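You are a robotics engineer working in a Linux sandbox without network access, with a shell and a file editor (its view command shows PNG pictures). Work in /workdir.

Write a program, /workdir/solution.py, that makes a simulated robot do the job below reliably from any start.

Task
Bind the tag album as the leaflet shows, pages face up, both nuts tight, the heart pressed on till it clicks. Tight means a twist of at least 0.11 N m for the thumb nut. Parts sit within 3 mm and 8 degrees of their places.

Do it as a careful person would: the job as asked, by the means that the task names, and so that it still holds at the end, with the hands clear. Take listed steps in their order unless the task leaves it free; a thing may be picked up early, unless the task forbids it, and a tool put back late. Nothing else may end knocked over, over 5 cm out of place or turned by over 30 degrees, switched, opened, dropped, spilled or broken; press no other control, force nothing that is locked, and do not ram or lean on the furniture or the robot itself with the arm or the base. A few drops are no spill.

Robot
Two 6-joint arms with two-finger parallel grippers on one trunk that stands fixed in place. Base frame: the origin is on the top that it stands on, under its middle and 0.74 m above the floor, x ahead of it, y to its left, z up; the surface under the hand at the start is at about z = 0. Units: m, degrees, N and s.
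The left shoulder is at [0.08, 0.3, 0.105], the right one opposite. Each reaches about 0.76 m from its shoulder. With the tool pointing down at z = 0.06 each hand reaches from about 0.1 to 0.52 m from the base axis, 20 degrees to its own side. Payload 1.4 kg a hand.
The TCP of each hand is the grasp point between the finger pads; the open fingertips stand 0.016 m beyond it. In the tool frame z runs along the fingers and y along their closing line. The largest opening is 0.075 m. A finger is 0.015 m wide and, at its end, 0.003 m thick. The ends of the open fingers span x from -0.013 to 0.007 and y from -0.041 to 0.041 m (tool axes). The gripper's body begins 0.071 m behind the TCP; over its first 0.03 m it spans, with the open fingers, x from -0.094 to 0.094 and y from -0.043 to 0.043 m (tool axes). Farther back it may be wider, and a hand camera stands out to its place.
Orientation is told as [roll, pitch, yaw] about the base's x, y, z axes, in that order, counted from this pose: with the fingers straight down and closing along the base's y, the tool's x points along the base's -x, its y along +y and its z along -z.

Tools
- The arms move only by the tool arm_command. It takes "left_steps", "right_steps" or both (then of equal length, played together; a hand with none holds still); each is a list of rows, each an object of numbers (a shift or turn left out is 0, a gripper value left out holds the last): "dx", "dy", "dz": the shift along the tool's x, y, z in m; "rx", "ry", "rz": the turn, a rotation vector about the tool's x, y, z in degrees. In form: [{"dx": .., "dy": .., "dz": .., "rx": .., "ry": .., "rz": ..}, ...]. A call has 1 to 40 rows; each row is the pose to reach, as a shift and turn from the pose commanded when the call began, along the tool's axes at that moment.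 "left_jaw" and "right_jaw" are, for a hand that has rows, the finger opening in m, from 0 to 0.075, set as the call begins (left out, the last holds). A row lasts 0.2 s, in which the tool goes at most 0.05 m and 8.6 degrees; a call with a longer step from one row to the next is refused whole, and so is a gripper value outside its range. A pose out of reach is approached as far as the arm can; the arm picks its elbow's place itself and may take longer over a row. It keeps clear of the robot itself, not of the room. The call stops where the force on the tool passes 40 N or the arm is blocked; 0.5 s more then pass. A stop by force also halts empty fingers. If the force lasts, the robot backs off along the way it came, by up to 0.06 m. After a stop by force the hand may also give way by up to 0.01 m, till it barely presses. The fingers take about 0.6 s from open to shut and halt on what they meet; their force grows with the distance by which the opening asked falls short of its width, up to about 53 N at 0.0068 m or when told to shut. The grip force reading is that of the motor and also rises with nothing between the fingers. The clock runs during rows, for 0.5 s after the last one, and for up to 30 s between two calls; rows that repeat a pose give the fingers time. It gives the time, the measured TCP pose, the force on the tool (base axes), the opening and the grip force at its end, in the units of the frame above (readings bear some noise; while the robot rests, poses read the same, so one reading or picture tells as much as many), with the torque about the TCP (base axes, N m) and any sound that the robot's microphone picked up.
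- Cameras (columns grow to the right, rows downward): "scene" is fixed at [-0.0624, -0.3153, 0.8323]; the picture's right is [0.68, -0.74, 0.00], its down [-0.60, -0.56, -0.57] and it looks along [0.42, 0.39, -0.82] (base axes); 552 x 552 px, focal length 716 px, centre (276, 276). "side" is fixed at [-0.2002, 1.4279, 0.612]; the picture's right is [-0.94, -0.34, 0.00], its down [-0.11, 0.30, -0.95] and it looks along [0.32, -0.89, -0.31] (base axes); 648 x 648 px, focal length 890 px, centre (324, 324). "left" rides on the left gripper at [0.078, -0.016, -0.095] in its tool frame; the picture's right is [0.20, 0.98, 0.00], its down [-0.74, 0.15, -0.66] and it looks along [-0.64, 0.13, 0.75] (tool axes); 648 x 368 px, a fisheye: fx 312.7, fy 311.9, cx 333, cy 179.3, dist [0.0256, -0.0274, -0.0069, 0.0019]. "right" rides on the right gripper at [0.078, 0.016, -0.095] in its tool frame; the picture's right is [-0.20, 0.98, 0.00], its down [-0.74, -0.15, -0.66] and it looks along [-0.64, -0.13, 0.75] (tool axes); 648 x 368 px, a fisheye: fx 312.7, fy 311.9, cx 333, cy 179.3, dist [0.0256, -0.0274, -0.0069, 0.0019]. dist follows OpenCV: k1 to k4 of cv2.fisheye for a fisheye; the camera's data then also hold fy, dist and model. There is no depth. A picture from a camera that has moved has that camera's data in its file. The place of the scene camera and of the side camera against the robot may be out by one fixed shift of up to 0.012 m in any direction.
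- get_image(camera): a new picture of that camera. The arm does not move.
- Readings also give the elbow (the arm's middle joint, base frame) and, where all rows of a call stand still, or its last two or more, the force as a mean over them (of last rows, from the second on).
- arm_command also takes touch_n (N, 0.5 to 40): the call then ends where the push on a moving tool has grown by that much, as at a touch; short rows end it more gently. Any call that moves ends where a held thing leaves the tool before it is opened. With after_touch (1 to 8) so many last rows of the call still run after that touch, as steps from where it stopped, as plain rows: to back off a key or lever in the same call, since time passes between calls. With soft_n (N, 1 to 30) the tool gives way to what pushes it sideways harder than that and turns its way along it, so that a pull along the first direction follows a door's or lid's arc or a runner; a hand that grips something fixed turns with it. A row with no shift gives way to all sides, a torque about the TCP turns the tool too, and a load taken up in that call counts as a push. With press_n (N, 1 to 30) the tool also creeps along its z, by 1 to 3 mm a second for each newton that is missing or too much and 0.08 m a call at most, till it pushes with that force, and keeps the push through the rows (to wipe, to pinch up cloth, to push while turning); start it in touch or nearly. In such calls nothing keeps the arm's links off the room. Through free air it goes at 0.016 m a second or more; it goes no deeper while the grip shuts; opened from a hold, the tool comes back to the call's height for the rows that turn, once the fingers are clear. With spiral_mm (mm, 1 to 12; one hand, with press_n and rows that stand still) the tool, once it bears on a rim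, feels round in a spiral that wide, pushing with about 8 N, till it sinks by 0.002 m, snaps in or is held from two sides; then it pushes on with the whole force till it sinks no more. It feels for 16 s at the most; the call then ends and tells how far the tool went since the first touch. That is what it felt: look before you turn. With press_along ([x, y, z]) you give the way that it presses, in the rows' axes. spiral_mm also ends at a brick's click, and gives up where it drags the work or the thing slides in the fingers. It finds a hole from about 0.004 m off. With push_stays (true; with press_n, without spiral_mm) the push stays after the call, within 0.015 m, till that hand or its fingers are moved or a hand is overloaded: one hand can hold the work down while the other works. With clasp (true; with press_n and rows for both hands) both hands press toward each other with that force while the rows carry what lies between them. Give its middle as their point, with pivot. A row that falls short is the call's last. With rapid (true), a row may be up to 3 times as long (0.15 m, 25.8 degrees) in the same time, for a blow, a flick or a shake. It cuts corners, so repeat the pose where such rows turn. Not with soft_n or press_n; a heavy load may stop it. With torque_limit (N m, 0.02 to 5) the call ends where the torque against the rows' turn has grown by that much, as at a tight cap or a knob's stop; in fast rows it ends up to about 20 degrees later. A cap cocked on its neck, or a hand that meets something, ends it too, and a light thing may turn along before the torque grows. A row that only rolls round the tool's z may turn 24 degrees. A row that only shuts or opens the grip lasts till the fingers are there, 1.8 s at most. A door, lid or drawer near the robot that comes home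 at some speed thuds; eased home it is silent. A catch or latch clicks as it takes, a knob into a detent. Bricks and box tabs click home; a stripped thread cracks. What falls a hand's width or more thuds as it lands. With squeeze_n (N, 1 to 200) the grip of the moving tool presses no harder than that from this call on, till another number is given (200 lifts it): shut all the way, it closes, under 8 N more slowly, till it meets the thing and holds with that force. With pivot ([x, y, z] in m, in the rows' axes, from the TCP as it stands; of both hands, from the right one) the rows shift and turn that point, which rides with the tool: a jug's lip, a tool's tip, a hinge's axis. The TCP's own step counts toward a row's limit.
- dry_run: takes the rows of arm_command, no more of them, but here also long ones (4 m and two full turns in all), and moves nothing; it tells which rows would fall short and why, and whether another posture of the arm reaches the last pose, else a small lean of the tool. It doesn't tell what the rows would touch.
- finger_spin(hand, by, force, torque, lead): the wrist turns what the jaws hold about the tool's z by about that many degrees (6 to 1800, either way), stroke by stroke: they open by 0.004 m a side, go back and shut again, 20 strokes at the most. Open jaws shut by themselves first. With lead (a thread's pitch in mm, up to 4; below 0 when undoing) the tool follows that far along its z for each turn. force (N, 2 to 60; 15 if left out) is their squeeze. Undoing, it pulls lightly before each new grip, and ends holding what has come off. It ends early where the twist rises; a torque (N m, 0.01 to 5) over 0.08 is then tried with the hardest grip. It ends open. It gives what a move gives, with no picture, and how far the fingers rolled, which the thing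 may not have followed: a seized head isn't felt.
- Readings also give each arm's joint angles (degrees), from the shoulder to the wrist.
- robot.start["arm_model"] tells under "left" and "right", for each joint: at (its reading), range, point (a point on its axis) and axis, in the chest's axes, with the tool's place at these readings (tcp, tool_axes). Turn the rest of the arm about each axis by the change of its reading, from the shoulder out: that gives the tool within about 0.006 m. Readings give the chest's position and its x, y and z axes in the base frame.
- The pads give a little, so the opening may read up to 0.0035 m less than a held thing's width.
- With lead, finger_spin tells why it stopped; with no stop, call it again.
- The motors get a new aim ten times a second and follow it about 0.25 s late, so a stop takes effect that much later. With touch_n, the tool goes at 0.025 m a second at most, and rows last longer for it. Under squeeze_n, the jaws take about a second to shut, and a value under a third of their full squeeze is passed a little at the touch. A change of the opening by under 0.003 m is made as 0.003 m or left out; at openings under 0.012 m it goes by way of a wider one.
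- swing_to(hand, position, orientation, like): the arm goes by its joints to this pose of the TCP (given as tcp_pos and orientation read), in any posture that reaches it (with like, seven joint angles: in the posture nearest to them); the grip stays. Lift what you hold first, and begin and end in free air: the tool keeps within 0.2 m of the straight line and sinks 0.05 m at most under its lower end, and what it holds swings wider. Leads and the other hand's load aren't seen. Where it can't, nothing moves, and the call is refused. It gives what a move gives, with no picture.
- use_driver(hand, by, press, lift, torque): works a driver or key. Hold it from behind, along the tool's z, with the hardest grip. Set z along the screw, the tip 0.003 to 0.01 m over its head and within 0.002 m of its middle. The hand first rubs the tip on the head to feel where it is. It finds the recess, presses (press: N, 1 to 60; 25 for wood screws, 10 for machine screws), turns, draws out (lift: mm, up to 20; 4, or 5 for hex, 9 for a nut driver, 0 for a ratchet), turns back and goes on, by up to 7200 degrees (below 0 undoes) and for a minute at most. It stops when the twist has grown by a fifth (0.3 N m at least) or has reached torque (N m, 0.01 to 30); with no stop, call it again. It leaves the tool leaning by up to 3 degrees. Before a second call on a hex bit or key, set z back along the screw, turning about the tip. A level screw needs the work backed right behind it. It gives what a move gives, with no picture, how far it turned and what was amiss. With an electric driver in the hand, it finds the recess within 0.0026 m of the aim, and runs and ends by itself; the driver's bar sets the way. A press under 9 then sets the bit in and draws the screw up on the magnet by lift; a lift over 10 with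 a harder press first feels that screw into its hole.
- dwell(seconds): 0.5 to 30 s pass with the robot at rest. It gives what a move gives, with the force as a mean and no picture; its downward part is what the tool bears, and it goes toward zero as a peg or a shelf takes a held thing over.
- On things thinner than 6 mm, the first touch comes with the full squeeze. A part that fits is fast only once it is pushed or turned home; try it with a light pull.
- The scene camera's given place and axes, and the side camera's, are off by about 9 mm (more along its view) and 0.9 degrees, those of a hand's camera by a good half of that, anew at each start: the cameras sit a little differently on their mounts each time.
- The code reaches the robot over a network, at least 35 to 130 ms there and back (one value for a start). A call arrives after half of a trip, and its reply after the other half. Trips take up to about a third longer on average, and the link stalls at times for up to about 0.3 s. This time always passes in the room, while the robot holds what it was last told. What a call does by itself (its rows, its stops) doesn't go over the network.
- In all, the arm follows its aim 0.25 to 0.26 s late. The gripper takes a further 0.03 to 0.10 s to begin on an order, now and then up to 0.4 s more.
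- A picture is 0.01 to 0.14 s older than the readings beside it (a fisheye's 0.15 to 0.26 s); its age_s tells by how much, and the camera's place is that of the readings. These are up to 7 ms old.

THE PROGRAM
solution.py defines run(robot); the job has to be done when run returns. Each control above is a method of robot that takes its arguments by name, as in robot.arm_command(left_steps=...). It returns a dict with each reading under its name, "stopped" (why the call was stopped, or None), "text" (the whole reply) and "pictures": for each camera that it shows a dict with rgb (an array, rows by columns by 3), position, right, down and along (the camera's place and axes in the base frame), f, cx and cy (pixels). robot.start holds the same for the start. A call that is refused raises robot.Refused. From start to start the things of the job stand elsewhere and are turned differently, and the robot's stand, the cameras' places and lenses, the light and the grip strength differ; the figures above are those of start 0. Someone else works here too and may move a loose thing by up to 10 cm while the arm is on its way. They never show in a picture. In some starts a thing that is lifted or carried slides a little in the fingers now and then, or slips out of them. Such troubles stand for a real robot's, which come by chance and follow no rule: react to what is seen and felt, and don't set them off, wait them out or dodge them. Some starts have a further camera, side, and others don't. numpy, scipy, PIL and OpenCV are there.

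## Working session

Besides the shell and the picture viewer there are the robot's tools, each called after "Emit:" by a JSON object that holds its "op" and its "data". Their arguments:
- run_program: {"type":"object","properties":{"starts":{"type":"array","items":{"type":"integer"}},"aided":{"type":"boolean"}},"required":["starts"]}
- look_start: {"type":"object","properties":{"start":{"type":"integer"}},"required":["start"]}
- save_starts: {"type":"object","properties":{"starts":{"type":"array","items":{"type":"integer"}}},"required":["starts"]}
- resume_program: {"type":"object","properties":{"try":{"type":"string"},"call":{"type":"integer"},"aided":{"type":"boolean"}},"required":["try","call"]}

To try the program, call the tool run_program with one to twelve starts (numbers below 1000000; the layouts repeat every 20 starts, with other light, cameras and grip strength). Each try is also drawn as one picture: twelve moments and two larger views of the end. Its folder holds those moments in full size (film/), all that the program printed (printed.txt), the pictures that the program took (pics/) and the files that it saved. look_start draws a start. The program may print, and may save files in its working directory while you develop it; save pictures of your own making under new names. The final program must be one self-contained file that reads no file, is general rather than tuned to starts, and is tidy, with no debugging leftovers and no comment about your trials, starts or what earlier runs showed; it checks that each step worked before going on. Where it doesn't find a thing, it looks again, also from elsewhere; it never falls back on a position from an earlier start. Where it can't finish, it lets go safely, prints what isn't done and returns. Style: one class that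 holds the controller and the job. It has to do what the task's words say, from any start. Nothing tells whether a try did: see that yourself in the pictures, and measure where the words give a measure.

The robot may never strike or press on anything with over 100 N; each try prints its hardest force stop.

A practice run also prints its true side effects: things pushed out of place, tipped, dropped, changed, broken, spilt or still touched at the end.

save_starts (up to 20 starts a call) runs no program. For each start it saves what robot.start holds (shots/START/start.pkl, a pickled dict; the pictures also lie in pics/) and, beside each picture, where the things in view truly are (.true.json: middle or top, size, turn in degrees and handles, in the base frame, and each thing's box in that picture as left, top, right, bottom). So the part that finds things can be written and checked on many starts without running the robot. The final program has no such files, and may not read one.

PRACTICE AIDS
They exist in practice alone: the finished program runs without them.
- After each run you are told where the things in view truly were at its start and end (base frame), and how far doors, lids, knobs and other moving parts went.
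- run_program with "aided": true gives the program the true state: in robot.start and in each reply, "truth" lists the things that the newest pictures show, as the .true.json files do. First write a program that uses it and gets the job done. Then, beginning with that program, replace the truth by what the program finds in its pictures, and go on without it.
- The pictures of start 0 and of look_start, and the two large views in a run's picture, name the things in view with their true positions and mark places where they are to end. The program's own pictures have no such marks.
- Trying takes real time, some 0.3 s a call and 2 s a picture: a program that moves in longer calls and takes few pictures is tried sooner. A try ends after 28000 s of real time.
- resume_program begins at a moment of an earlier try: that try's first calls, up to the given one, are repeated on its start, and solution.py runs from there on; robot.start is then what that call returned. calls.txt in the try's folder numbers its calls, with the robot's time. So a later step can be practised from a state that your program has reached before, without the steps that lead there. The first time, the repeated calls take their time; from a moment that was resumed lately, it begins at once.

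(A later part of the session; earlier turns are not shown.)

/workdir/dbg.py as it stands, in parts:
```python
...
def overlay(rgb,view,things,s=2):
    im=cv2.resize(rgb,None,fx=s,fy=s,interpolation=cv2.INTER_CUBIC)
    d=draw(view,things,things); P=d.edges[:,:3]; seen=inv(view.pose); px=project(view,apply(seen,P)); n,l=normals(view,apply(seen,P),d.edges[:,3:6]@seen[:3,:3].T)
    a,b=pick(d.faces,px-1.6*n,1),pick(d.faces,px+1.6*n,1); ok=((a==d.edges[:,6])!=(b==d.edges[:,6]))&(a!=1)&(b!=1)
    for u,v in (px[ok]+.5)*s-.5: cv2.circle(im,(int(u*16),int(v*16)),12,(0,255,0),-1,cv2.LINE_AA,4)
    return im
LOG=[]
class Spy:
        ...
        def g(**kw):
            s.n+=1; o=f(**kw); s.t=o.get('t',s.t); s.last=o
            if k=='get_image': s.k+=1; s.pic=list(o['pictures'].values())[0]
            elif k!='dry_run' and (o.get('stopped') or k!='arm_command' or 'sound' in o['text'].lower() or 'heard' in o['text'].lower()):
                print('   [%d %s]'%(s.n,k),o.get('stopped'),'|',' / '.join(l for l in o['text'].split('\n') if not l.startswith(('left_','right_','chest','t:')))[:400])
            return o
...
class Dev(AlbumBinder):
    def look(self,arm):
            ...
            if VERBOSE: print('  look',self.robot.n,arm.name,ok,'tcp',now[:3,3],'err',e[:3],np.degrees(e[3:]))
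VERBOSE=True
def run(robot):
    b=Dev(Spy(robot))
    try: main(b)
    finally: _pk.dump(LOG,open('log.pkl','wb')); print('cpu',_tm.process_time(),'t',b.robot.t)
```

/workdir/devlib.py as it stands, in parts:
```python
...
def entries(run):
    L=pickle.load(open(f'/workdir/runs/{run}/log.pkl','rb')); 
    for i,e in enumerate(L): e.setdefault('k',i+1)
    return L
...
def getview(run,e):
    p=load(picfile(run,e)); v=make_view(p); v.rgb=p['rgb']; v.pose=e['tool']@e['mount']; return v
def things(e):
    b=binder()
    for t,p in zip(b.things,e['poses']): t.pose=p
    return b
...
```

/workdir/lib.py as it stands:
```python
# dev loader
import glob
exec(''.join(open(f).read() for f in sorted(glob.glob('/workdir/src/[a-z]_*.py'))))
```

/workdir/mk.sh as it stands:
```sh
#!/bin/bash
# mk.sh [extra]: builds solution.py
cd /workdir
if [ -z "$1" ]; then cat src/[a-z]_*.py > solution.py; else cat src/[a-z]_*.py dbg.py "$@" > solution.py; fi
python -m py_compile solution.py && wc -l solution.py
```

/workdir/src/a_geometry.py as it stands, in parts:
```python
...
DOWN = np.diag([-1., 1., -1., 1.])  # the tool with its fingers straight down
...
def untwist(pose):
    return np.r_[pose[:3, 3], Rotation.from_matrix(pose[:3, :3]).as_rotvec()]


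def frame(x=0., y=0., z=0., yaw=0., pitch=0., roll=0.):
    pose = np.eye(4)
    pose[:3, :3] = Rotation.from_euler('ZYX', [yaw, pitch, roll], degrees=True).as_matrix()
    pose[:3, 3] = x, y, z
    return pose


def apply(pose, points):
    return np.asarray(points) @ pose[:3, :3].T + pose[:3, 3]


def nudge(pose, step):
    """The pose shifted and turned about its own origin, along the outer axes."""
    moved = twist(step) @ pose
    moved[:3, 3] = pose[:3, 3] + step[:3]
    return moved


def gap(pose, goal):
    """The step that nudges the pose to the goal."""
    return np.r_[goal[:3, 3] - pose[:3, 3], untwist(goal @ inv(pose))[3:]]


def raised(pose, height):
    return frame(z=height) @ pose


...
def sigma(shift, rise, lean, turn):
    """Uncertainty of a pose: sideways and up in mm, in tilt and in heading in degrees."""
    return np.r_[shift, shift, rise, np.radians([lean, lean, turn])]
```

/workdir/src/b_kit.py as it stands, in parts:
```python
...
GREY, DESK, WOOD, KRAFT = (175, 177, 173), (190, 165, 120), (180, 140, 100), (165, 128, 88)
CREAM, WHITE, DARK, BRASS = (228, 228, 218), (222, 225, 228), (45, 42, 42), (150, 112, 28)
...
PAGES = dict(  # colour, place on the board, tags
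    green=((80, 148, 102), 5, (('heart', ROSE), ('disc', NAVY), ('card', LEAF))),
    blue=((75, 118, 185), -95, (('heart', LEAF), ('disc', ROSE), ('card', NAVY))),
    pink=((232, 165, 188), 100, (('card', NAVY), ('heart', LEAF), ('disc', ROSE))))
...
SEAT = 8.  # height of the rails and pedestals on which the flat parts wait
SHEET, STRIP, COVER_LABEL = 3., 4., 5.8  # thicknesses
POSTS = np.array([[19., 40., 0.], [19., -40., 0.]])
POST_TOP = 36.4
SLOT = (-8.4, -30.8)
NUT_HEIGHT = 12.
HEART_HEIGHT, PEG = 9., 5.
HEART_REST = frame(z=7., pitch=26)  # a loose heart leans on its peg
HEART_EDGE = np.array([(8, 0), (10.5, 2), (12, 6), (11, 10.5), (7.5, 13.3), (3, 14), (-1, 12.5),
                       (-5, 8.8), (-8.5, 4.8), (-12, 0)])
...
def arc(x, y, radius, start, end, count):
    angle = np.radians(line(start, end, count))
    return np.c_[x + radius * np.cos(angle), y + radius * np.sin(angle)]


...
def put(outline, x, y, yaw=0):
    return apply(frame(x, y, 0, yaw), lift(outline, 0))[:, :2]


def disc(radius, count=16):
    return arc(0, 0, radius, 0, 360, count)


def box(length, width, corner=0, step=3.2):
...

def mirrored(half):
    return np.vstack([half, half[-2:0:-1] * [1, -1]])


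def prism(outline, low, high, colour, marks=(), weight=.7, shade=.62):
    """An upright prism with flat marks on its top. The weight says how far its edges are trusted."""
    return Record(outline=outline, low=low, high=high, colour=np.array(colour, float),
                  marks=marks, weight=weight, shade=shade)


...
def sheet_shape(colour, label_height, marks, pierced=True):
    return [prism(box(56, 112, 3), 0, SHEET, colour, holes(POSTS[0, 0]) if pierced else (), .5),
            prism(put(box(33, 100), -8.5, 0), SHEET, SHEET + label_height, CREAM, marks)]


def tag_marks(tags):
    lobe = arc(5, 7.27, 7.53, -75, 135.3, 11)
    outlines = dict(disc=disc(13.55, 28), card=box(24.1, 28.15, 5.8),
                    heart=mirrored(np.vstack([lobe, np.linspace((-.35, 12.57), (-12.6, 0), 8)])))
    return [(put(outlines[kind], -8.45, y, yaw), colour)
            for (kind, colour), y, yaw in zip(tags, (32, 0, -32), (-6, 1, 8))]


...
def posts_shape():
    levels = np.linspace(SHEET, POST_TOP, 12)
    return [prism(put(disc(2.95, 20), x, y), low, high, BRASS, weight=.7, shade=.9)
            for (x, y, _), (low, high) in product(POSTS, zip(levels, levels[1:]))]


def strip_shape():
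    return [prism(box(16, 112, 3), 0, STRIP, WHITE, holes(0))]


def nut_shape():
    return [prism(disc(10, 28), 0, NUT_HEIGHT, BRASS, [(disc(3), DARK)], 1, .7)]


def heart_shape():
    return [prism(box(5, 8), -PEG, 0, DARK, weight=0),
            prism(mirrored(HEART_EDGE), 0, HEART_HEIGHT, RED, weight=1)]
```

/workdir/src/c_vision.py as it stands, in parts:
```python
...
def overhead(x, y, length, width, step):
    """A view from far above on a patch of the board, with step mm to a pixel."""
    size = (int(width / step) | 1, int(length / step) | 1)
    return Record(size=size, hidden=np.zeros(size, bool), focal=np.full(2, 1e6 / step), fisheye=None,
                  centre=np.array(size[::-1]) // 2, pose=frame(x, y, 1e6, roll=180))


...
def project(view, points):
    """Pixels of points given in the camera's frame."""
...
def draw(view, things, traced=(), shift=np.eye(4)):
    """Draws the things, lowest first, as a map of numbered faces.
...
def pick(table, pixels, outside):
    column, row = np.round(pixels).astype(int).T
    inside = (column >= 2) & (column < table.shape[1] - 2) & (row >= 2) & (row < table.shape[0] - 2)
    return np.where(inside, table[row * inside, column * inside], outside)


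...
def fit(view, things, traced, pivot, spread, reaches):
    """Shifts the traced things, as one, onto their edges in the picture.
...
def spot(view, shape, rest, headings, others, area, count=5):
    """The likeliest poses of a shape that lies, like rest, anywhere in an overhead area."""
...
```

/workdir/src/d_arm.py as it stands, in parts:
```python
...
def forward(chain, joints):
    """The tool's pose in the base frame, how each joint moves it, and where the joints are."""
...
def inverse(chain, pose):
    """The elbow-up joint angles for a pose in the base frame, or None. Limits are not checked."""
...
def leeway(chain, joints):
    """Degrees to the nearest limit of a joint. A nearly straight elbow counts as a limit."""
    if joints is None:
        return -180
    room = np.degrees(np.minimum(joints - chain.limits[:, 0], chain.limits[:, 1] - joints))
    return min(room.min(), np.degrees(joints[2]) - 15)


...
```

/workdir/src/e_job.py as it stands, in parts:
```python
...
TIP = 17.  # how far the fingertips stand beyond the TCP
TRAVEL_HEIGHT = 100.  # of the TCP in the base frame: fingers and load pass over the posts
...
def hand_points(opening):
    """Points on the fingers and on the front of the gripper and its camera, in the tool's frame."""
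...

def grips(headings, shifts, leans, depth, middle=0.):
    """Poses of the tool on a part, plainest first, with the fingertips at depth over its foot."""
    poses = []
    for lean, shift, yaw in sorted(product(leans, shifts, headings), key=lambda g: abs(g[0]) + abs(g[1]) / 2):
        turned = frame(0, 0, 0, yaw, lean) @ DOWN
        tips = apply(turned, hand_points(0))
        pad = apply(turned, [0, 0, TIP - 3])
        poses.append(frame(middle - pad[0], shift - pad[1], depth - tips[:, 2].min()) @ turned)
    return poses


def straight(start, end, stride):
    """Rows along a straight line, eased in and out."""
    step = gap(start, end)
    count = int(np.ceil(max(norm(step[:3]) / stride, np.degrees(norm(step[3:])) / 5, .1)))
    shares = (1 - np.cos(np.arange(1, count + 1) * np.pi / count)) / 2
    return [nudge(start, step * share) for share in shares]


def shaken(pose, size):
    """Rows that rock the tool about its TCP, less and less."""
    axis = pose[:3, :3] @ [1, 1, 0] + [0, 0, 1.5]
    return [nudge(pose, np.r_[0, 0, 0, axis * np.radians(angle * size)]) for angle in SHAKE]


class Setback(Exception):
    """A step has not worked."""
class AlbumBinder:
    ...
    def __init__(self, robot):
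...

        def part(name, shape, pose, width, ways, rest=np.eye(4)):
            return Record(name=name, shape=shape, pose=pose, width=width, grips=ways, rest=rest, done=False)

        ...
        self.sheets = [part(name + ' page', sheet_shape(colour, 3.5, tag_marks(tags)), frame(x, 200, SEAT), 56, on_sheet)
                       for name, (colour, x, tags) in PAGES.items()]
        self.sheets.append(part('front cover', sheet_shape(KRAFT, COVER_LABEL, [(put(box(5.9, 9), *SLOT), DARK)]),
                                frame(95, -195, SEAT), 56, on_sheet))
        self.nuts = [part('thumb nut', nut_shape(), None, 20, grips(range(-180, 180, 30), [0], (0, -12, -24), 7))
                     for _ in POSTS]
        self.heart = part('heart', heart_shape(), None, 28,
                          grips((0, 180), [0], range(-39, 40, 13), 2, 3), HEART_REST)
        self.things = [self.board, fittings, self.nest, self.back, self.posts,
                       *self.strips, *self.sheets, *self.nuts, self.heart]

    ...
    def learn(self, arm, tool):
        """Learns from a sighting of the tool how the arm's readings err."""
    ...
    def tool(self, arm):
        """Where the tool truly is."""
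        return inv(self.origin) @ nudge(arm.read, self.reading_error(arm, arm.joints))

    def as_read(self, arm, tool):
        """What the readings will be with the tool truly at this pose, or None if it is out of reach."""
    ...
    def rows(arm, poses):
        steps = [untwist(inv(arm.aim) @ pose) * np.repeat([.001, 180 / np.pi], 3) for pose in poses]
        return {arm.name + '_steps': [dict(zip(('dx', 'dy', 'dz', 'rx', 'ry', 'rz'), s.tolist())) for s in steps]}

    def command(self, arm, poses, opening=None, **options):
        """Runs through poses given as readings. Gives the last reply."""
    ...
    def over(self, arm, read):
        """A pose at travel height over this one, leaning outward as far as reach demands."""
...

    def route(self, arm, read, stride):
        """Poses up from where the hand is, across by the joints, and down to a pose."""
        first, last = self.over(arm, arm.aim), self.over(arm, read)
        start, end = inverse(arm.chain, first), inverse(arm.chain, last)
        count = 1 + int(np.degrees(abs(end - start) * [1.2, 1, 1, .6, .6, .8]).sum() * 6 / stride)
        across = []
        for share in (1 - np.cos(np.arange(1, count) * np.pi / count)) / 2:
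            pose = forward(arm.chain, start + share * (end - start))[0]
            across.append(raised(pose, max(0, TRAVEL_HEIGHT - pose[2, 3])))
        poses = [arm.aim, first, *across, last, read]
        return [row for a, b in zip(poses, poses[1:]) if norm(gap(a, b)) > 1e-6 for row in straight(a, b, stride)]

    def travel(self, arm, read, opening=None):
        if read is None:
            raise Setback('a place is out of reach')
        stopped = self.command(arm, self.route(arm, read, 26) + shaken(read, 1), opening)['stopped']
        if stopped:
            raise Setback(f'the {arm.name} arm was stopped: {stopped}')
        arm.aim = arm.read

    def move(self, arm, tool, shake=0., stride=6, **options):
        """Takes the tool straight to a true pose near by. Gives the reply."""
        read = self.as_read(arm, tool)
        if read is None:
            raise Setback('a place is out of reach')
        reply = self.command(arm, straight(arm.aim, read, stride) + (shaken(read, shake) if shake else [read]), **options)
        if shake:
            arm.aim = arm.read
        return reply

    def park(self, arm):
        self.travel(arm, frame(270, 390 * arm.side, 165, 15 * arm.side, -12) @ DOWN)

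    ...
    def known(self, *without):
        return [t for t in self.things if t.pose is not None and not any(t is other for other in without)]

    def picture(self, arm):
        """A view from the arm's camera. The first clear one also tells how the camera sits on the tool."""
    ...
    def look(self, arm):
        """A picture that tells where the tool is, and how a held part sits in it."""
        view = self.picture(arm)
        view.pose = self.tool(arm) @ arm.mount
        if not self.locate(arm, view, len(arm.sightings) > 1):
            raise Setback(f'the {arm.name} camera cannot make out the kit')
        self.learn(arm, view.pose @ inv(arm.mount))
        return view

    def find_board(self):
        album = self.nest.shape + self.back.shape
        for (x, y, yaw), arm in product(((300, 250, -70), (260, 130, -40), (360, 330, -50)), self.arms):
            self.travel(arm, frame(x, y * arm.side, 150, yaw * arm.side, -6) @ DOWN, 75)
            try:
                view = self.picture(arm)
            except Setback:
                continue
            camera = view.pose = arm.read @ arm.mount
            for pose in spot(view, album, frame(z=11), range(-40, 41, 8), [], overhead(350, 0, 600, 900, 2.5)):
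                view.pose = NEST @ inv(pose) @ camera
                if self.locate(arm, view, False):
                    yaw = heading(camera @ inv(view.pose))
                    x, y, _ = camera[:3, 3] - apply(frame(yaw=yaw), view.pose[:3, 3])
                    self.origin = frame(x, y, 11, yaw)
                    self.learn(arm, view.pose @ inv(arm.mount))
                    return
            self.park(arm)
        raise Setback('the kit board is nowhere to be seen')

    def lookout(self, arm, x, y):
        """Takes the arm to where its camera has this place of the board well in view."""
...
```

View /workdir/v/a.png

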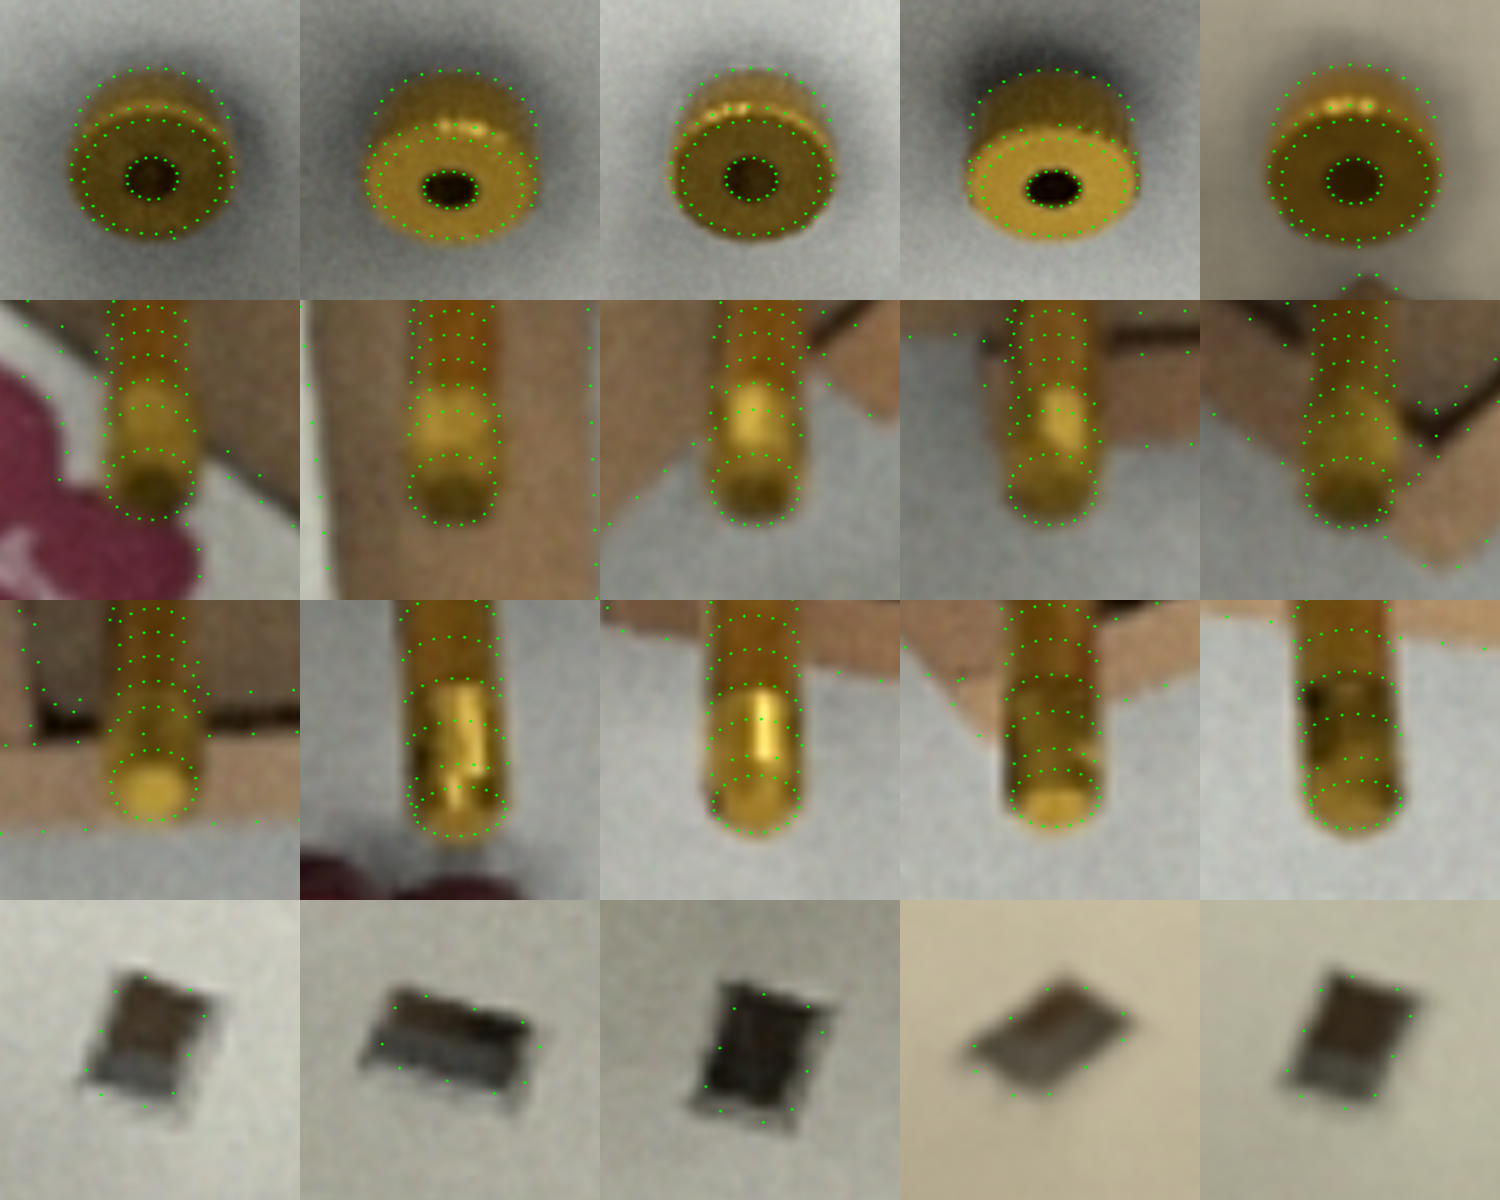

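```bash
cd /workdir && python - <<'EOF'
import re
s=open('src/b_kit.py').read()
s=s.replace("POST_TOP = 36.4\nSLOT = (-8.4, -30.8)","POST_TOP = 37.2\nSLOT = (-8.5, -30.9)")
s=re.sub(r"HEART_REST = .*?\(-12, 0\)\]\)\n","HEART_REST = frame(z=5.2, pitch=26)  # a loose heart leans on its peg and its lobes\n",s,flags=re.S)
s=s.replace('''def mirrored(half):
    return np.vstack([half, half[-2:0:-1] * [1, -1]])
''','''def heart(x, y, radius, tip):
    """Two round lobes at (x, +-y), and their tangents to a tip on the -x side."""
    start = -np.degrees(np.arcsin(y / radius))
    end = 360 + np.degrees(np.arctan2(-y, -tip - x) - np.arccos(radius / np.hypot(x + tip, y)))
    half = np.vstack([arc(x, y, radius, start, end, 11), np.linspace(arc(x, y, radius, end, end, 1)[0], (-tip, 0), 8)])
    return np.vstack([half, half[-2:0:-1] * [1, -1]])
''')
s=re.sub(r"    lobe = arc\(5.*?8\)\]\)\)\)\n","    outlines = dict(disc=disc(13.55, 28), card=box(24.1, 28.15, 5.8), heart=heart(5, 7.27, 7.53, 12.6))\n",s,flags=re.S)
s=s.replace('''    levels = np.linspace(SHEET, POST_TOP, 12)
    return [prism(put(disc(2.95, 20), x, y), low, high, BRASS, weight=.7, shade=.9)
            for (x, y, _), (low, high) in product(POSTS, zip(levels, levels[1:]))]
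''','''    """In short lengths, so that the parts on them are drawn in between."""
    levels = np.linspace(SHEET, POST_TOP - 1.8, 12)
    lengths = [(2.92, low, high) for low, high in zip(levels, levels[1:])] + [(2.35, POST_TOP - .5, POST_TOP - .2)]
    return [prism(put(disc(radius, 20), x, y), low, high, BRASS, shade=.9)
            for (x, y, _), (radius, low, high) in product(POSTS, lengths)]
''')
s=s.replace('''[prism(disc(10, 28), 0, NUT_HEIGHT, BRASS, [(disc(3), DARK)], 1, .7)]''','''[prism(disc(9.7, 28), 2, NUT_HEIGHT - .6, BRASS, weight=1, shade=.9),
            prism(disc(8, 28), NUT_HEIGHT - .6, NUT_HEIGHT, BRASS, [(disc(3.07), DARK)], 0, 1)]''')
s=s.replace("prism(box(5, 8), -PEG","prism(box(4, 7), -PEG").replace("mirrored(HEART_EDGE)","heart(4.9, 6.94, 7.23, 12)")
open('src/b_kit.py','w').write(s)

s=open('src/e_job.py').read()
a=s.index('def grips('); b=s.index('def shaken(')
s=s[:a]+'''def grips(headings, shifts, leans, depths, middle=0.):
    """Poses of the tool on a part, plainest first, with the fingertips at a depth over its foot."""
    poses = []
    for depth, lean, shift, yaw in sorted(product(depths, leans, shifts, headings),
                                          key=lambda g: 20 * g[0] + abs(g[1]) + abs(g[2]) / 2):
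        turned = frame(0, 0, 0, yaw, lean) @ DOWN
        tips = apply(turned, hand_points(0))
        pad = apply(turned, [0, 0, TIP - 3])
        poses.append(frame(middle - pad[0], shift - pad[1], depth - tips[:, 2].min()) @ turned)
    return poses


def paced(poses, stride):
    """Rows through these poses, eased in and out, at most a stride apart."""
    steps = [gap(a, b) for a, b in zip(poses, poses[1:])]
    marks = np.cumsum([0] + [max(norm(s[:3]) / stride, np.degrees(norm(s[3:])) / 7.5, 1e-3) for s in steps])
    count = int(np.ceil(marks[-1] * np.pi / 2))
    places = np.interp(marks[-1] * (1 - np.cos(np.arange(1, count) * np.pi / count)) / 2, marks, range(len(poses)))
    return [nudge(poses[int(place)], steps[int(place)] * (place % 1)) for place in places] + poses[-1:]


'''+s[b:]
a=s.index('    def route('); b=s.index('    def travel(')
s=s[:a]+'''    def route(self, arm, read):
        """Poses up from where the hand is, across by the joints, and down to a pose."""
        start, end = (inverse(arm.chain, self.over(arm, pose)) for pose in (arm.aim, read))
        across = [forward(arm.chain, joints)[0] for joints in np.linspace(start, end, 10)]
        return [arm.aim, *(raised(pose, max(0, TRAVEL_HEIGHT - pose[2, 3])) for pose in across), read]

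'''+s[b:]
s=s.replace("self.route(arm, read, 26) + shaken","paced(self.route(arm, read), 36) + shaken").replace("straight(arm.aim, read, stride)","paced([arm.aim, read], stride)")
a=s.index("        def part(name"); b=s.index("        self.things = ")
s=s[:a]+'''        leans, turn = (0, -12, 12, -24, 24), range(-180, 180, 10)
        strip = dict(name='spine strip', shape=strip_shape(), width=16, rest=np.eye(4), headings=range(-90, 90, 5),
                     spread=sigma(4, 2, 2, 5), grips=grips((90, -90), (0, 14, -14), leans, [.7]))
        sheet = dict(width=56, rest=np.eye(4), headings=turn, spread=sigma(4, 2, 2, 5),
                     grips=grips((90, -90), (0, 20, -20, 38, -38), leans, (-2, .7)))
        nut = dict(name='thumb nut', shape=nut_shape(), width=20, rest=np.eye(4), headings=[0],
                   spread=sigma(4, .4, 1, .01), grips=grips(range(-180, 180, 30), [0], (0, -12, -24), [7]))
        self.strips = [Record(pose=frame(-65, -115 - 46 * k, SEAT, 90), **strip) for k in range(4)]
        self.sheets = [Record(name=name + ' page', shape=sheet_shape(colour, 3.5, tag_marks(tags)),
                              pose=frame(x, 200, SEAT), **sheet) for name, (colour, x, tags) in PAGES.items()]
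        self.sheets.append(Record(name='front cover', pose=frame(95, -195, SEAT), **sheet,
                                  shape=sheet_shape(KRAFT, COVER_LABEL, [(put(box(5.7, 9.2), *SLOT), DARK)])))
        self.nuts = [Record(pose=None, **nut) for _ in POSTS]
        self.heart = Record(name='heart', shape=heart_shape(), pose=None, width=28, rest=HEART_REST, headings=turn,
                            spread=sigma(4, .5, 2, 12), grips=grips((0, 180), [0], range(-39, 40, 13), [2], 5))
'''+s[b:]
s=s.replace('''        self.learn(arm, view.pose @ inv(arm.mount))
        return view
''','''        self.learn(arm, view.pose @ inv(arm.mount))
        if arm.held:
            self.check_grip(arm, view)
        return view

    def refit(self, view, part, spread, reaches=(10, 6, 3, 2, 2)):
        """Corrects a part's pose by the picture. Gives the share of its edges that agree, if it is there."""
        shift, share, visible = fit(view, self.known(), [part], part.pose, spread, reaches)
        if share < .55 or visible < 8:
            return 0
        part.pose = shift @ part.pose
        return share

    def check_grip(self, arm, view):
        part = arm.held
        if arm.opening < part.width - 6:
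            raise Setback(f'the {part.name} is not in the fingers')
        if not (self.refit(view, part, sigma(1.5, 1.5, 3, 2), (5, 3, 2, 2))
                or self.refit(view, part, sigma(5, 4, 10, 5), (20, 14, 10, 6, 3, 2, 2))):
            raise Setback(f'the {part.name} has shifted in the fingers')
        arm.grip = inv(part.pose) @ view.pose @ inv(arm.mount)
''')
s+='''
    def search(self, view, part):
        """Seeks a part all over the board in this picture. Tells whether it was found."""
        area, found = overhead(0, 0, 380, 620, 1.5), []
        for pose in spot(view, part.shape, part.rest, part.headings, self.known(part, self.board), area):
            part.pose = pose
            found.append((self.refit(view, part, part.spread), part.pose))
        share, pose = max(found, key=lambda one: one[0], default=(0, None))
        part.pose = pose if share else None
        return share > 0

    def survey(self, parts):
        """Looks over the board, from one place after another, till all these parts are found."""
        for places in (((40, 90), (20, -40)), ((-70, 170), (110, 0), (-90, -20), (90, 210))):
            for arm in self.arms:
                for x, y in places:
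                    if all(part.pose is not None for part in parts) and len(arm.sightings) > 1:
                        break
                    try:
                        view = self.lookout(arm, x, y * arm.side)
                    except Setback:
                        continue
                    for part in parts:
                        if part.pose is None:
                            self.search(view, part)
                self.park(arm)
        for part in parts:
            if part.pose is None:
                raise Setback(f'the {part.name} is nowhere to be seen')

    # ---- planning

    def terrain(self, part):
        """A function that tells how high the things, other than this part, stand at given points."""
        area = overhead(0, 0, 400, 660, 1)
        drawing = draw(area, self.known(part))
        heights = cv2.dilate(drawing.heights[drawing.faces], np.ones((3, 3)))

        def height(points):
            leaflet = (points[:, 0] - 160) * 1.4
            beside = np.where(abs(points[:, 1]) > 305, 95, -11)
            kit = pick(heights, project(area, apply(inv(area.pose), points)), -11)
            return np.max([kit, leaflet, beside], 0)
        return height

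    def reaches(self, arm, tool, room):
        """Whether the arm has this many degrees to spare at a pose and just above it."""
        read = self.as_read(arm, tool)
        return read is not None and all(leeway(arm.chain, inverse(arm.chain, raised(read, up))) > room for up in (0, 25))

    def keeps_clear(self, arm, tool):
        """Whether the way to a pose, and a little around it, keeps the robot clear of itself."""
        read = self.as_read(arm, tool)
        poses = self.route(arm, read)[1:] + [frame(x, y) @ read for x, y in ((-4, -4), (-4, 4), (4, 0))]
        return 'every row is in reach' in self.robot.dry_run(**self.rows(arm, poses))['text']

    def way(self, part, start, ends, choice):
        """An arm, a grip and one of the ends with which the part can be carried from the start."""
        height, hand = self.terrain(part), hand_points(part.width + OPEN_BY)
        for room, grip in product((12, 4), choice):
            points = apply(start @ grip, hand)
            if (points[:, 2] - height(points)).min() < .3:
                continue
            for arm in self.arms:
                if not self.reaches(arm, start @ grip, room):
                    continue
                for end in ends:
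                    if (self.reaches(arm, end @ grip, room)
                            and self.keeps_clear(arm, start @ grip) and self.keeps_clear(arm, end @ grip)):
                        return arm, grip, end
        return None

    # ---- handling

    def take(self, arm, part, grip):
        """Looks at the part once more, grips it and lifts it."""
        self.travel(arm, self.as_read(arm, raised(part.pose @ grip, 25)), part.width + OPEN_BY)
        for _ in range(5):
            if not self.refit(self.look(arm), part, part.spread):
                name, part.pose = part.name, None
                raise Setback(f'the {name} is no longer where it was')
            miss = untwist(inv(self.tool(arm)) @ part.pose @ grip)
            if norm(miss[:2]) < 1.5 and abs(miss[2]) < .7:
                break
            self.move(arm, part.pose @ grip, shake=.7)
        self.command(arm, [arm.aim] * 6, 0, squeeze_n=SQUEEZE)
        arm.held, arm.grip = part, inv(part.pose) @ self.tool(arm)
        self.move(arm, raised(self.tool(arm), 22))
        self.look(arm)

    def release(self, arm):
        """Opens the fingers a little and lifts them clear."""
        part, arm.held = arm.held, None
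        self.command(arm, [arm.aim] * 4, part.width + 9)
        self.move(arm, raised(self.tool(arm), 35), stride=12)

    def align(self, arm, goal, marks):
        """Brings the held part's marks over those of the goal."""
        part = arm.held
        for attempt in range(8):
            self.move(arm, goal @ arm.grip, shake=1)
            self.look(arm)
            miss = apply(part.pose, marks) - apply(goal, marks)
            if norm(miss[:, :2], axis=1).max() < .45 + .05 * attempt and abs(miss[:, 2]).max() < 1.3:
                return
        raise Setback(f'the {part.name} does not come to rest over its place')

    def thread(self, arm, goal, marks, floor):
        """Lowers the held part over both posts, till it lies or the fingertips near the floor."""
        part, hover = arm.held, raised(goal, POST_TOP + 2.5 - goal[2, 3])
        self.travel(arm, self.as_read(arm, raised(hover, 10) @ arm.grip))
        self.look(arm)
        for _ in range(4):
            self.align(arm, hover, marks)
            self.move(arm, raised(hover, -8) @ arm.grip, stride=2)
            self.look(arm)
            if apply(part.pose, marks)[:, 2].max() < POST_TOP - 3:
                break
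            self.move(arm, raised(self.tool(arm), 9))
        else:
            raise Setback(f'the {part.name} does not go over the posts')
        tips = apply(goal @ arm.grip, hand_points(part.width))[:, 2].min()
        self.move(arm, raised(goal, max(0, floor + .8 - tips)) @ arm.grip, stride=4, shake=.4)
        self.release(arm)

    # ---- the steps

    def stack(self, part, level):
        """Puts a strip or a sheet on the posts, with its foot at this height."""
        is_strip = part.width < 20
        if part.pose is None:
            self.survey([part])
        places = [frame(POSTS[0, 0], 0, level, yaw) for yaw in (0, 180)] if is_strip else [frame(z=level)]
        arm, grip, goal = self.way(part, part.pose, [self.posts.pose @ place for place in places], part.grips)
        self.take(arm, part, grip)
        self.thread(arm, goal, POSTS * [not is_strip, 1, 1], level + 3.5 if is_strip else level - STRIP)
        part.pose = goal
        view = self.look(arm)
        self.refit(view, part, sigma(1, 2, 2, 1))
        self.refit(view, self.posts, sigma(.4, .01, .01, .3), (3, 2, 2))
        self.park(arm)
'''
s=s.replace("SHAKE = ","OPEN_BY = 16.  # how much wider than a part the fingers open to take it\nSQUEEZE = 15  # N\nSHAKE = ",1)
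open('src/e_job.py','w').write(s)
s=open('dbg.py').read()
s=s.replace("VERBOSE=True\n",'''    def refit(self,view,part,spread,reaches=(10,6,3,2,2)):
        shift,share,visible=fit(view,self.known(),[part],part.pose,spread,reaches); before=part.pose
        r=super().refit(view,part,spread,reaches)
        if VERBOSE: print('    refit %s share %.2f vis %.0f'%(getattr(part,'name','posts'),share,visible),(shift@before)[:3,3],Rotation.from_matrix((shift@before)[:3,:3]).as_euler('ZYX',degrees=True))
        if LOG: LOG[-1]['poses']=[t.pose for t in self.things]
        return r
    def take(self,arm,part,grip):
        print('TAKE',self.robot.n,part.name,arm.name,'grip',grip[:3,3],Rotation.from_matrix((grip@DOWN)[:3,:3]).as_euler('ZYX',degrees=True))
        super().take(arm,part,grip); print('  held: opening %.1f grip'%arm.opening,arm.grip[:3,3],Rotation.from_matrix((arm.grip@DOWN)[:3,:3]).as_euler('ZYX',degrees=True))
VERBOSE=True
''')
s=s.replace("    finally: _pk.dump","    except Exception: print(_tb.format_exc())\n    finally: _pk.dump")
open('dbg.py','w').write(s)
EOF
cat > ex2.py <<'EOF'
def main(b):
    b.find_board(); b.park(b.arms[1]); b.survey([*b.nuts,b.heart])
    for k in range(4):
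        b.stack(b.strips[k],3+7*k); b.stack(b.sheets[k],7+7*k)
EOF
./mk.sh ex2.py
```

```text
1045 solution.py
```

Emit:
{"op": "run_program", "data": {"starts": [0], "aided": true}}

```text
start 0: the program ran to its end; ended at 157 s after 76 calls; force stops 0; side effects: album strip is still touched; picture: runs/010_start0/film.png
truly, at the start (base frame, m): spine strip middle [0.307, -0.045, 0.021], turned 0.0 degrees; album page middle [0.377, 0.27, 0.022], turned -90.0 degrees; spine strip middle [0.307, -0.091, 0.021], turned 0.0 degrees; album page middle [0.277, 0.27, 0.022], turned -90.0 degrees; spine strip middle [0.307, -0.137, 0.021], turned 0.0 degrees; album page middle [0.472, 0.27, 0.022], turned -90.0 degrees; spine strip middle [0.307, -0.183, 0.021], turned 0.0 degrees; album front cover middle [0.467, -0.125, 0.023], turned -90.0 degrees; thumb nut middle [0.415, -0.004, 0.017], turned -146.0 degrees; thumb nut middle [0.505, 0.083, 0.017], turned 89.0 degrees; heart brad middle [0.417, 0.07, 0.018], turned 41.0 degrees; folded teal t-shirt middle [0.332, -0.334, 0.03], turned -89.0 degrees; folded teal t-shirt middle [0.338, -0.329, 0.01], turned -91.0 degrees; yellow t-shirt middle [0.364, 0.483, 0.037], its own corners (two of the hem, then the upper outer ends) [[0.378, 0.434, 0.005], [0.318, 0.452, 0.006], [0.277, 0.481, 0.005], [0.377, 0.518, 0.006]], the middle of its top edge [0.318, 0.465, 0.051], 18% lying open; t-shirt basket middle [0.352, 0.48, 0.033], turned 0.0 degrees; album kit board middle [0.372, 0.07, 0.01], turned -90.0 degrees
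truly, at the end (base frame, m): spine strip middle [0.357, 0.069, 0.054], turned -90.0 degrees; album page middle [0.377, 0.27, 0.022], turned -90.0 degrees; spine strip middle [0.307, -0.091, 0.021], turned 0.0 degrees; album page middle [0.277, 0.27, 0.022], turned -90.0 degrees; spine strip middle [0.307, -0.137, 0.021], turned 0.0 degrees; album page middle [0.472, 0.27, 0.022], turned -90.0 degrees; spine strip middle [0.307, -0.183, 0.021], turned 0.0 degrees; album front cover middle [0.467, -0.125, 0.023], turned -90.0 degrees; thumb nut middle [0.415, -0.004, 0.017], turned -146.0 degrees; thumb nut middle [0.505, 0.083, 0.017], turned 89.0 degrees; heart brad middle [0.417, 0.07, 0.018], turned 41.0 degrees; album back cover middle [0.337, 0.07, 0.029], turned -90.0 degrees; album kit board middle [0.372, 0.07, 0.01], turned -90.0 degrees; folded teal t-shirt middle [0.332, -0.334, 0.03], turned -89.0 degrees; folded teal t-shirt middle [0.338, -0.329, 0.01], turned -91.0 degrees; album leaflet middle [0.638, 0.053, 0.133], turned -91.0 degrees
left True tcp [-15.2   13.62  56.03] err [-0.2   0.1  -0.04] [-0.07  0.04  0.  ]
    refit spine strip share 0.87 vis 35 [-16.98  -0.14  39.75] [-0.2   0.29 -0.5 ]
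  look 56 left True tcp [-16.99  14.    56.09] err [ 0.21 -0.21  0.04] [ 0.07 -0.01 -0.05]
    refit spine strip share 0.90 vis 37 [-15.78   0.54  39.19] [ 0.1  -0.03  0.05]
  look 58 left True tcp [-15.89  14.44  55.43] err [-0.2   0.02  0.13] [-0.04 -0.01  0.02]
    refit spine strip share 0.91 vis 37 [-15.37   0.1   35.84] [ 0.14 -0.35 -0.08]
  look 60 left True tcp [-15.53  13.95  51.93] err [ 0.25  0.34 -0.  ] [ 0.05 -0.01  0.02]
    refit spine strip share 0.89 vis 39 [-14.96  -0.51  39.22] [ 0.19 -0.01  0.05]
  look 63 left True tcp [-15.08  13.34  55.38] err [ 0.05 -0.15 -0.43] [-0.03 -0.01 -0.01]
    refit spine strip share 0.89 vis 37 [-16.72   0.74  40.98] [-0.32 -0.03  0.06]
  look 65 left True tcp [-16.71  14.57  57.08] err [-0.12  0.06  0.27] [-0.02 -0.01 -0.04]
    refit spine strip share 0.87 vis 38 [-15.47  -1.06  39.41] [ 0.38 -0.2   0.04]
  look 67 left True tcp [-15.69  12.79  55.54] err [ 0.01 -0.01 -0.  ] [ 0.02 -0.04  0.  ]
    refit spine strip share 0.88 vis 35 [-17.51  -0.47  39.13] [-0.41  0.24 -0.15]
  look 69 left True tcp [-17.47  13.53  55.43] err [-0.29 -0.35 -0.02] [-0.06  0.06 -0.04]
    refit spine strip share 0.88 vis 38 [-16.66  -0.92  39.22] [-0.11 -0.01  0.19]
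  look 71 left True tcp [-16.71  13.02  55.58] err [-0.51 -0.61  0.03] [ 0.07 -0.03 -0.14]
    refit spine strip share 0.89 vis 37 [-15.89  -0.39  39.77] [-0.04 -0.04  0.13]
  look 73 left True tcp [-16.    13.59  56.15] err [ 0.11 -0.12 -0.03] [-0.02  0.05  0.06]
    refit spine strip share 0.90 vis 37 [-15.99   0.05  34.39] [-0.08 -0.47  0.09]
  look 75 left True tcp [-16.09  13.99  50.67] err [-0.3  -0.4  -0.01] [-0.08 -0.05 -0.14]
Traceback (most recent call last):
  File "solution.py", line 1039, in run
    try: main(b)
         ~~~~^^^
  File "solution.py", line 1045, in main
    b.stack(b.strips[k],3+7*k); b.stack(b.sheets[k],7+7*k)
    ~~~~~~~^^^^^^^^^^^^^^^^^^^
  File "solution.py", line 985, in stack
    self.thread(arm, goal, POSTS * [not is_strip, 1, 1], level + 3.5 if is_strip else level - STRIP)
    ~~~~~~~~~~~^^^^^^^^^^^^^^^^^^^^^^^^^^^^^^^^^^^^^^^^^^^^^^^^^^^^^^^^^^^^^^^^^^^^^^^^^^^^^^^^^^^^^
  File "solution.py", line 970, in thread
    raise Setback(f'the {part.name} does not go over the posts')
<run_path>.Setback: the spine strip does not go over the posts

cpu 17.180578904 t 157.4
```

```bash
cd /workdir && head -75 runs/010_start0/printed.txt; cat > show.py <<'EOF'
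from devlib import *
import sys
run=sys.argv[1]; ns=list(map(int,sys.argv[2:])); E={e['n']:e for e in entries(run)}; o=[]
for n in ns:
    e=E[n]; v=getview(run,e); b=things(e); o.append(overlay(v.rgb,v,b.known(),2)[:620,150:1150])
sheet(o,2)
EOF
python show.py 010_start0 75 60 $(grep -A12 TAKE runs/010_start0/printed.txt | grep look | head -3 | tail -2 | awk '{print $2}')
```

```text
  look 5 left True tcp [ 14.11 103.38 124.3 ] err [ 1.13  2.52 -1.21] [0.11 0.44 0.  ]
    refit thumb nut share 1.00 vis 11 [ 42.97 -74.22   0.01] [0.   0.05 0.09]
    refit thumb nut share 1.00 vis 11 [133.21  12.49   0.  ] [0.   0.08 0.04]
    refit thumb nut share 0.07 vis 14 [40.22  0.68 -0.  ] [-0.   -0.01  0.01]
    refit thumb nut share 0.32 vis 11 [152.09 133.4    0.04] [0.   0.06 0.02]
    refit thumb nut share 0.23 vis 12 [151.24  96.31   0.03] [-0.    0.03 -0.01]
    refit thumb nut share 1.00 vis 11 [ 42.97 -74.22   0.01] [0.   0.05 0.09]
    refit thumb nut share 0.07 vis 14 [40.22  0.68 -0.  ] [-0.   -0.01  0.01]
    refit thumb nut share 0.20 vis 10 [149.65  -9.02   0.04] [0.   0.03 0.01]
    refit thumb nut share 0.32 vis 11 [152.09 133.4    0.04] [0.   0.06 0.02]
    refit thumb nut share 0.25 vis 12 [150.29  29.98   0.03] [0.   0.04 0.  ]
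    refit heart share 0.36 vis 21 [45.55  4.16  4.16] [-105.23   25.51   -2.16]
    refit heart share 0.45 vis 21 [41.21 -1.22  3.78] [30.54 25.84 -3.39]
    refit heart share 0.76 vis 17 [46.39 -0.45  5.29] [130.57  25.71  -4.15]
    refit heart share 0.17 vis 22 [33.67  6.8   4.27] [-11.24  25.88  -0.51]
    refit heart share 0.25 vis 20 [47.84  6.28  3.78] [-133.7    25.97    2.86]
  look 8 right True tcp [ -22.08 -141.55  123.81] err [ 5.92  1.22 -0.59] [-0.24  0.08  3.41]
  look 10 right True tcp [-77.47 -83.36 121.87] err [ 0.32 -0.27 -1.8 ] [-0.37 -0.05  0.1 ]
TAKE 15 spine strip left grip [ 0.  14.  17.7] [-90.   0.   0.]
  look 17 left True tcp [ -78.65 -115.24   48.14] err [ 1.19 -0.19 -3.32] [ 0.63 -0.19 -0.1 ]
    refit spine strip share 0.96 vis 58 [ -65.2  -115.      8.39] [89.97 -0.13  0.18]
  look 19 left True tcp [ -79.33 -115.37   25.76] err [-0.35 -0.21  0.31] [ 0.04 -0.01 -0.11]
    refit spine strip share 0.79 vis 62 [ -65.46 -115.05    8.74] [90.02 -0.4   0.57]
  look 21 left True tcp [ -78.77 -114.94   26.56] err [ 0.56  0.35 -0.  ] [0.01 0.1  0.09]
    refit spine strip share 0.81 vis 62 [ -65.52 -115.07    8.81] [89.99 -0.62  0.63]
    refit spine strip share 0.68 vis 36 [ -65.24 -114.08   26.23] [89.47 -0.57  0.41]
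  look 24 left True tcp [ -79.24 -114.26   43.16] err [ 0.15 -0.23 -0.11] [-0.09 -0.04 -0.01]
  held: opening 15.1 grip [-0.14 14.12 16.84] [-89.47   0.3    0.16]
    refit spine strip share 0.87 vis 40 [-16.93  -0.65  48.96] [-0.32 -0.13  0.73]
  look 26 left True tcp [-16.78  13.1   65.47] err [-0.9  -0.53  0.28] [ 0.18 -0.04 -0.13]
    refit spine strip share 0.90 vis 37 [-15.66   0.24  39.65] [0.06 0.07 0.26]
  look 28 left True tcp [-15.66  14.16  56.17] err [ 0.27  0.13 -0.13] [-0.06 -0.1   0.01]
    refit spine strip share 0.85 vis 34 [-16.62   1.01  39.86] [ 0.17  0.09 -0.08]
  look 30 left True tcp [-16.72  15.13  56.5 ] err [-0.26 -0.22  0.2 ] [ 0.05  0.05 -0.01]
    refit spine strip share 0.88 vis 38 [-14.76  -0.52  40.24] [-0.04 -0.02 -0.11]
  look 32 left True tcp [-14.82  13.56  56.77] err [0.4  0.53 0.1 ] [ 0.   -0.    0.14]
    refit spine strip share 0.89 vis 37 [-15.69   0.33  39.25] [0.14 0.21 0.21]
  look 34 left True tcp [-15.73  14.25  55.74] err [ 0.37  0.28 -0.03] [-0.05  0.05  0.04]
    refit spine strip share 0.93 vis 43 [-15.71   0.38  34.24] [0.17 0.14 0.17]
  look 36 left True tcp [-15.73  14.17  50.4 ] err [-0.32  0.05  0.06] [ 0.07 -0.03 -0.08]
    refit spine strip share 0.87 vis 37 [-15.98   0.66  39.9 ] [0.18 0.15 0.13]
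  look 39 left True tcp [-16.08  14.53  56.22] err [0.08 0.34 0.01] [-0.09 -0.01  0.06]
    refit spine strip share 0.88 vis 38 [-15.3   -0.16  39.27] [-0.02  0.05 -0.11]
  look 41 left True tcp [-15.38  13.85  55.64] err [ 0.1  -0.2  -0.17] [ 0.08 -0.01  0.05]
    refit spine strip share 0.87 vis 38 [-15.99   0.3   40.84] [ 0.06 -0.11 -0.21]
  look 43 left True tcp [-16.16  14.37  57.26] err [0.04 0.05 0.1 ] [-0.09 -0.02 -0.04]
    refit spine strip share 0.90 vis 37 [-15.55   0.17  34.68] [ 0.14 -0.31  0.02]
  look 45 left True tcp [-15.68  14.03  50.92] err [-0.25  0.16  0.06] [0.03 0.04 0.01]
    refit spine strip share 0.88 vis 35 [-16.68   0.12  37.97] [-0.27  0.28 -0.29]
  look 48 left True tcp [-16.66  14.21  54.39] err [ 0.12 -0.14 -0.11] [-0.06 -0.1  -0.02]
    refit spine strip share 0.88 vis 38 [-14.97  -0.55  41.44] [ 0.18 -0.09 -0.05]
  look 50 left True tcp [-15.14  13.42  57.75] err [-0.07  0.03 -0.22] [ 0.08  0.07 -0.02]
    refit spine strip share 0.91 vis 37 [-16.48   0.83  38.79] [ 0.13 -0.19  0.03]
  look 52 left True tcp [-16.6   14.74  55.1 ] err [0.54 0.29 0.13] [-0.03  0.    0.04]
    refit spine strip share 0.88 vis 38 [-15.15  -0.2   39.64] [-0.07  0.17  0.42]
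  look 54 left True tcp [-15.2   13.62  56.03] err [-0.2   0.1  -0.04] [-0.07  0.04  0.  ]
    refit spine strip share 0.87 vis 35 [-16.98  -0.14  39.75] [-0.2   0.29 -0.5 ]
  look 56 left True tcp [-16.99  14.    56.09] err [ 0.21 -0.21  0.04] [ 0.07 -0.01 -0.05]
    refit spine strip share 0.90 vis 37 [-15.78   0.54  39.19] [ 0.1  -0.03  0.05]
  look 58 left True tcp [-15.89  14.44  55.43] err [-0.2   0.02  0.13] [-0.04 -0.01  0.02]
    refit spine strip share 0.91 vis 37 [-15.37   0.1   35.84] [ 0.14 -0.35 -0.08]
  look 60 left True tcp [-15.53  13.95  51.93] err [ 0.25  0.34 -0.  ] [ 0.05 -0.01  0.02]
    refit spine strip share 0.89 vis 39 [-14.96  -0.51  39.22] [ 0.19 -0.01  0.05]
  look 63 left True tcp [-15.08  13.34  55.38] err [ 0.05 -0.15 -0.43] [-0.03 -0.01 -0.01]
    refit spine strip share 0.89 vis 37 [-16.72   0.74  40.98] [-0.32 -0.03  0.06]
  look 65 left True tcp [-16.71  14.57  57.08] err [-0.12  0.06  0.27] [-0.02 -0.01 -0.04]
    refit spine strip share 0.87 vis 38 [-15.47  -1.06  39.41] [ 0.38 -0.2   0.04]
  look 67 left True tcp [-15.69  12.79  55.54] err [ 0.01 -0.01 -0.  ] [ 0.02 -0.04  0.  ]
    refit spine strip share 0.88 vis 35 [-17.51  -0.47  39.13] [-0.41  0.24 -0.15]
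  look 69 left True tcp [-17.47  13.53  55.43] err [-0.29 -0.35 -0.02] [-0.06  0.06 -0.04]
    refit spine strip share 0.88 vis 38 [-16.66  -0.92  39.22] [-0.11 -0.01  0.19]
  look 71 left True tcp [-16.71  13.02  55.58] err [-0.51 -0.61  0.03] [ 0.07 -0.03 -0.14]
    refit spine strip share 0.89 vis 37 [-15.89  -0.39  39.77] [-0.04 -0.04  0.13]
  look 73 left True tcp [-16.    13.59  56.15] err [ 0.11 -0.12 -0.03] [-0.02  0.05  0.06]
    refit spine strip share 0.90 vis 37 [-15.99   0.05  34.39] [-0.08 -0.47  0.09]
```

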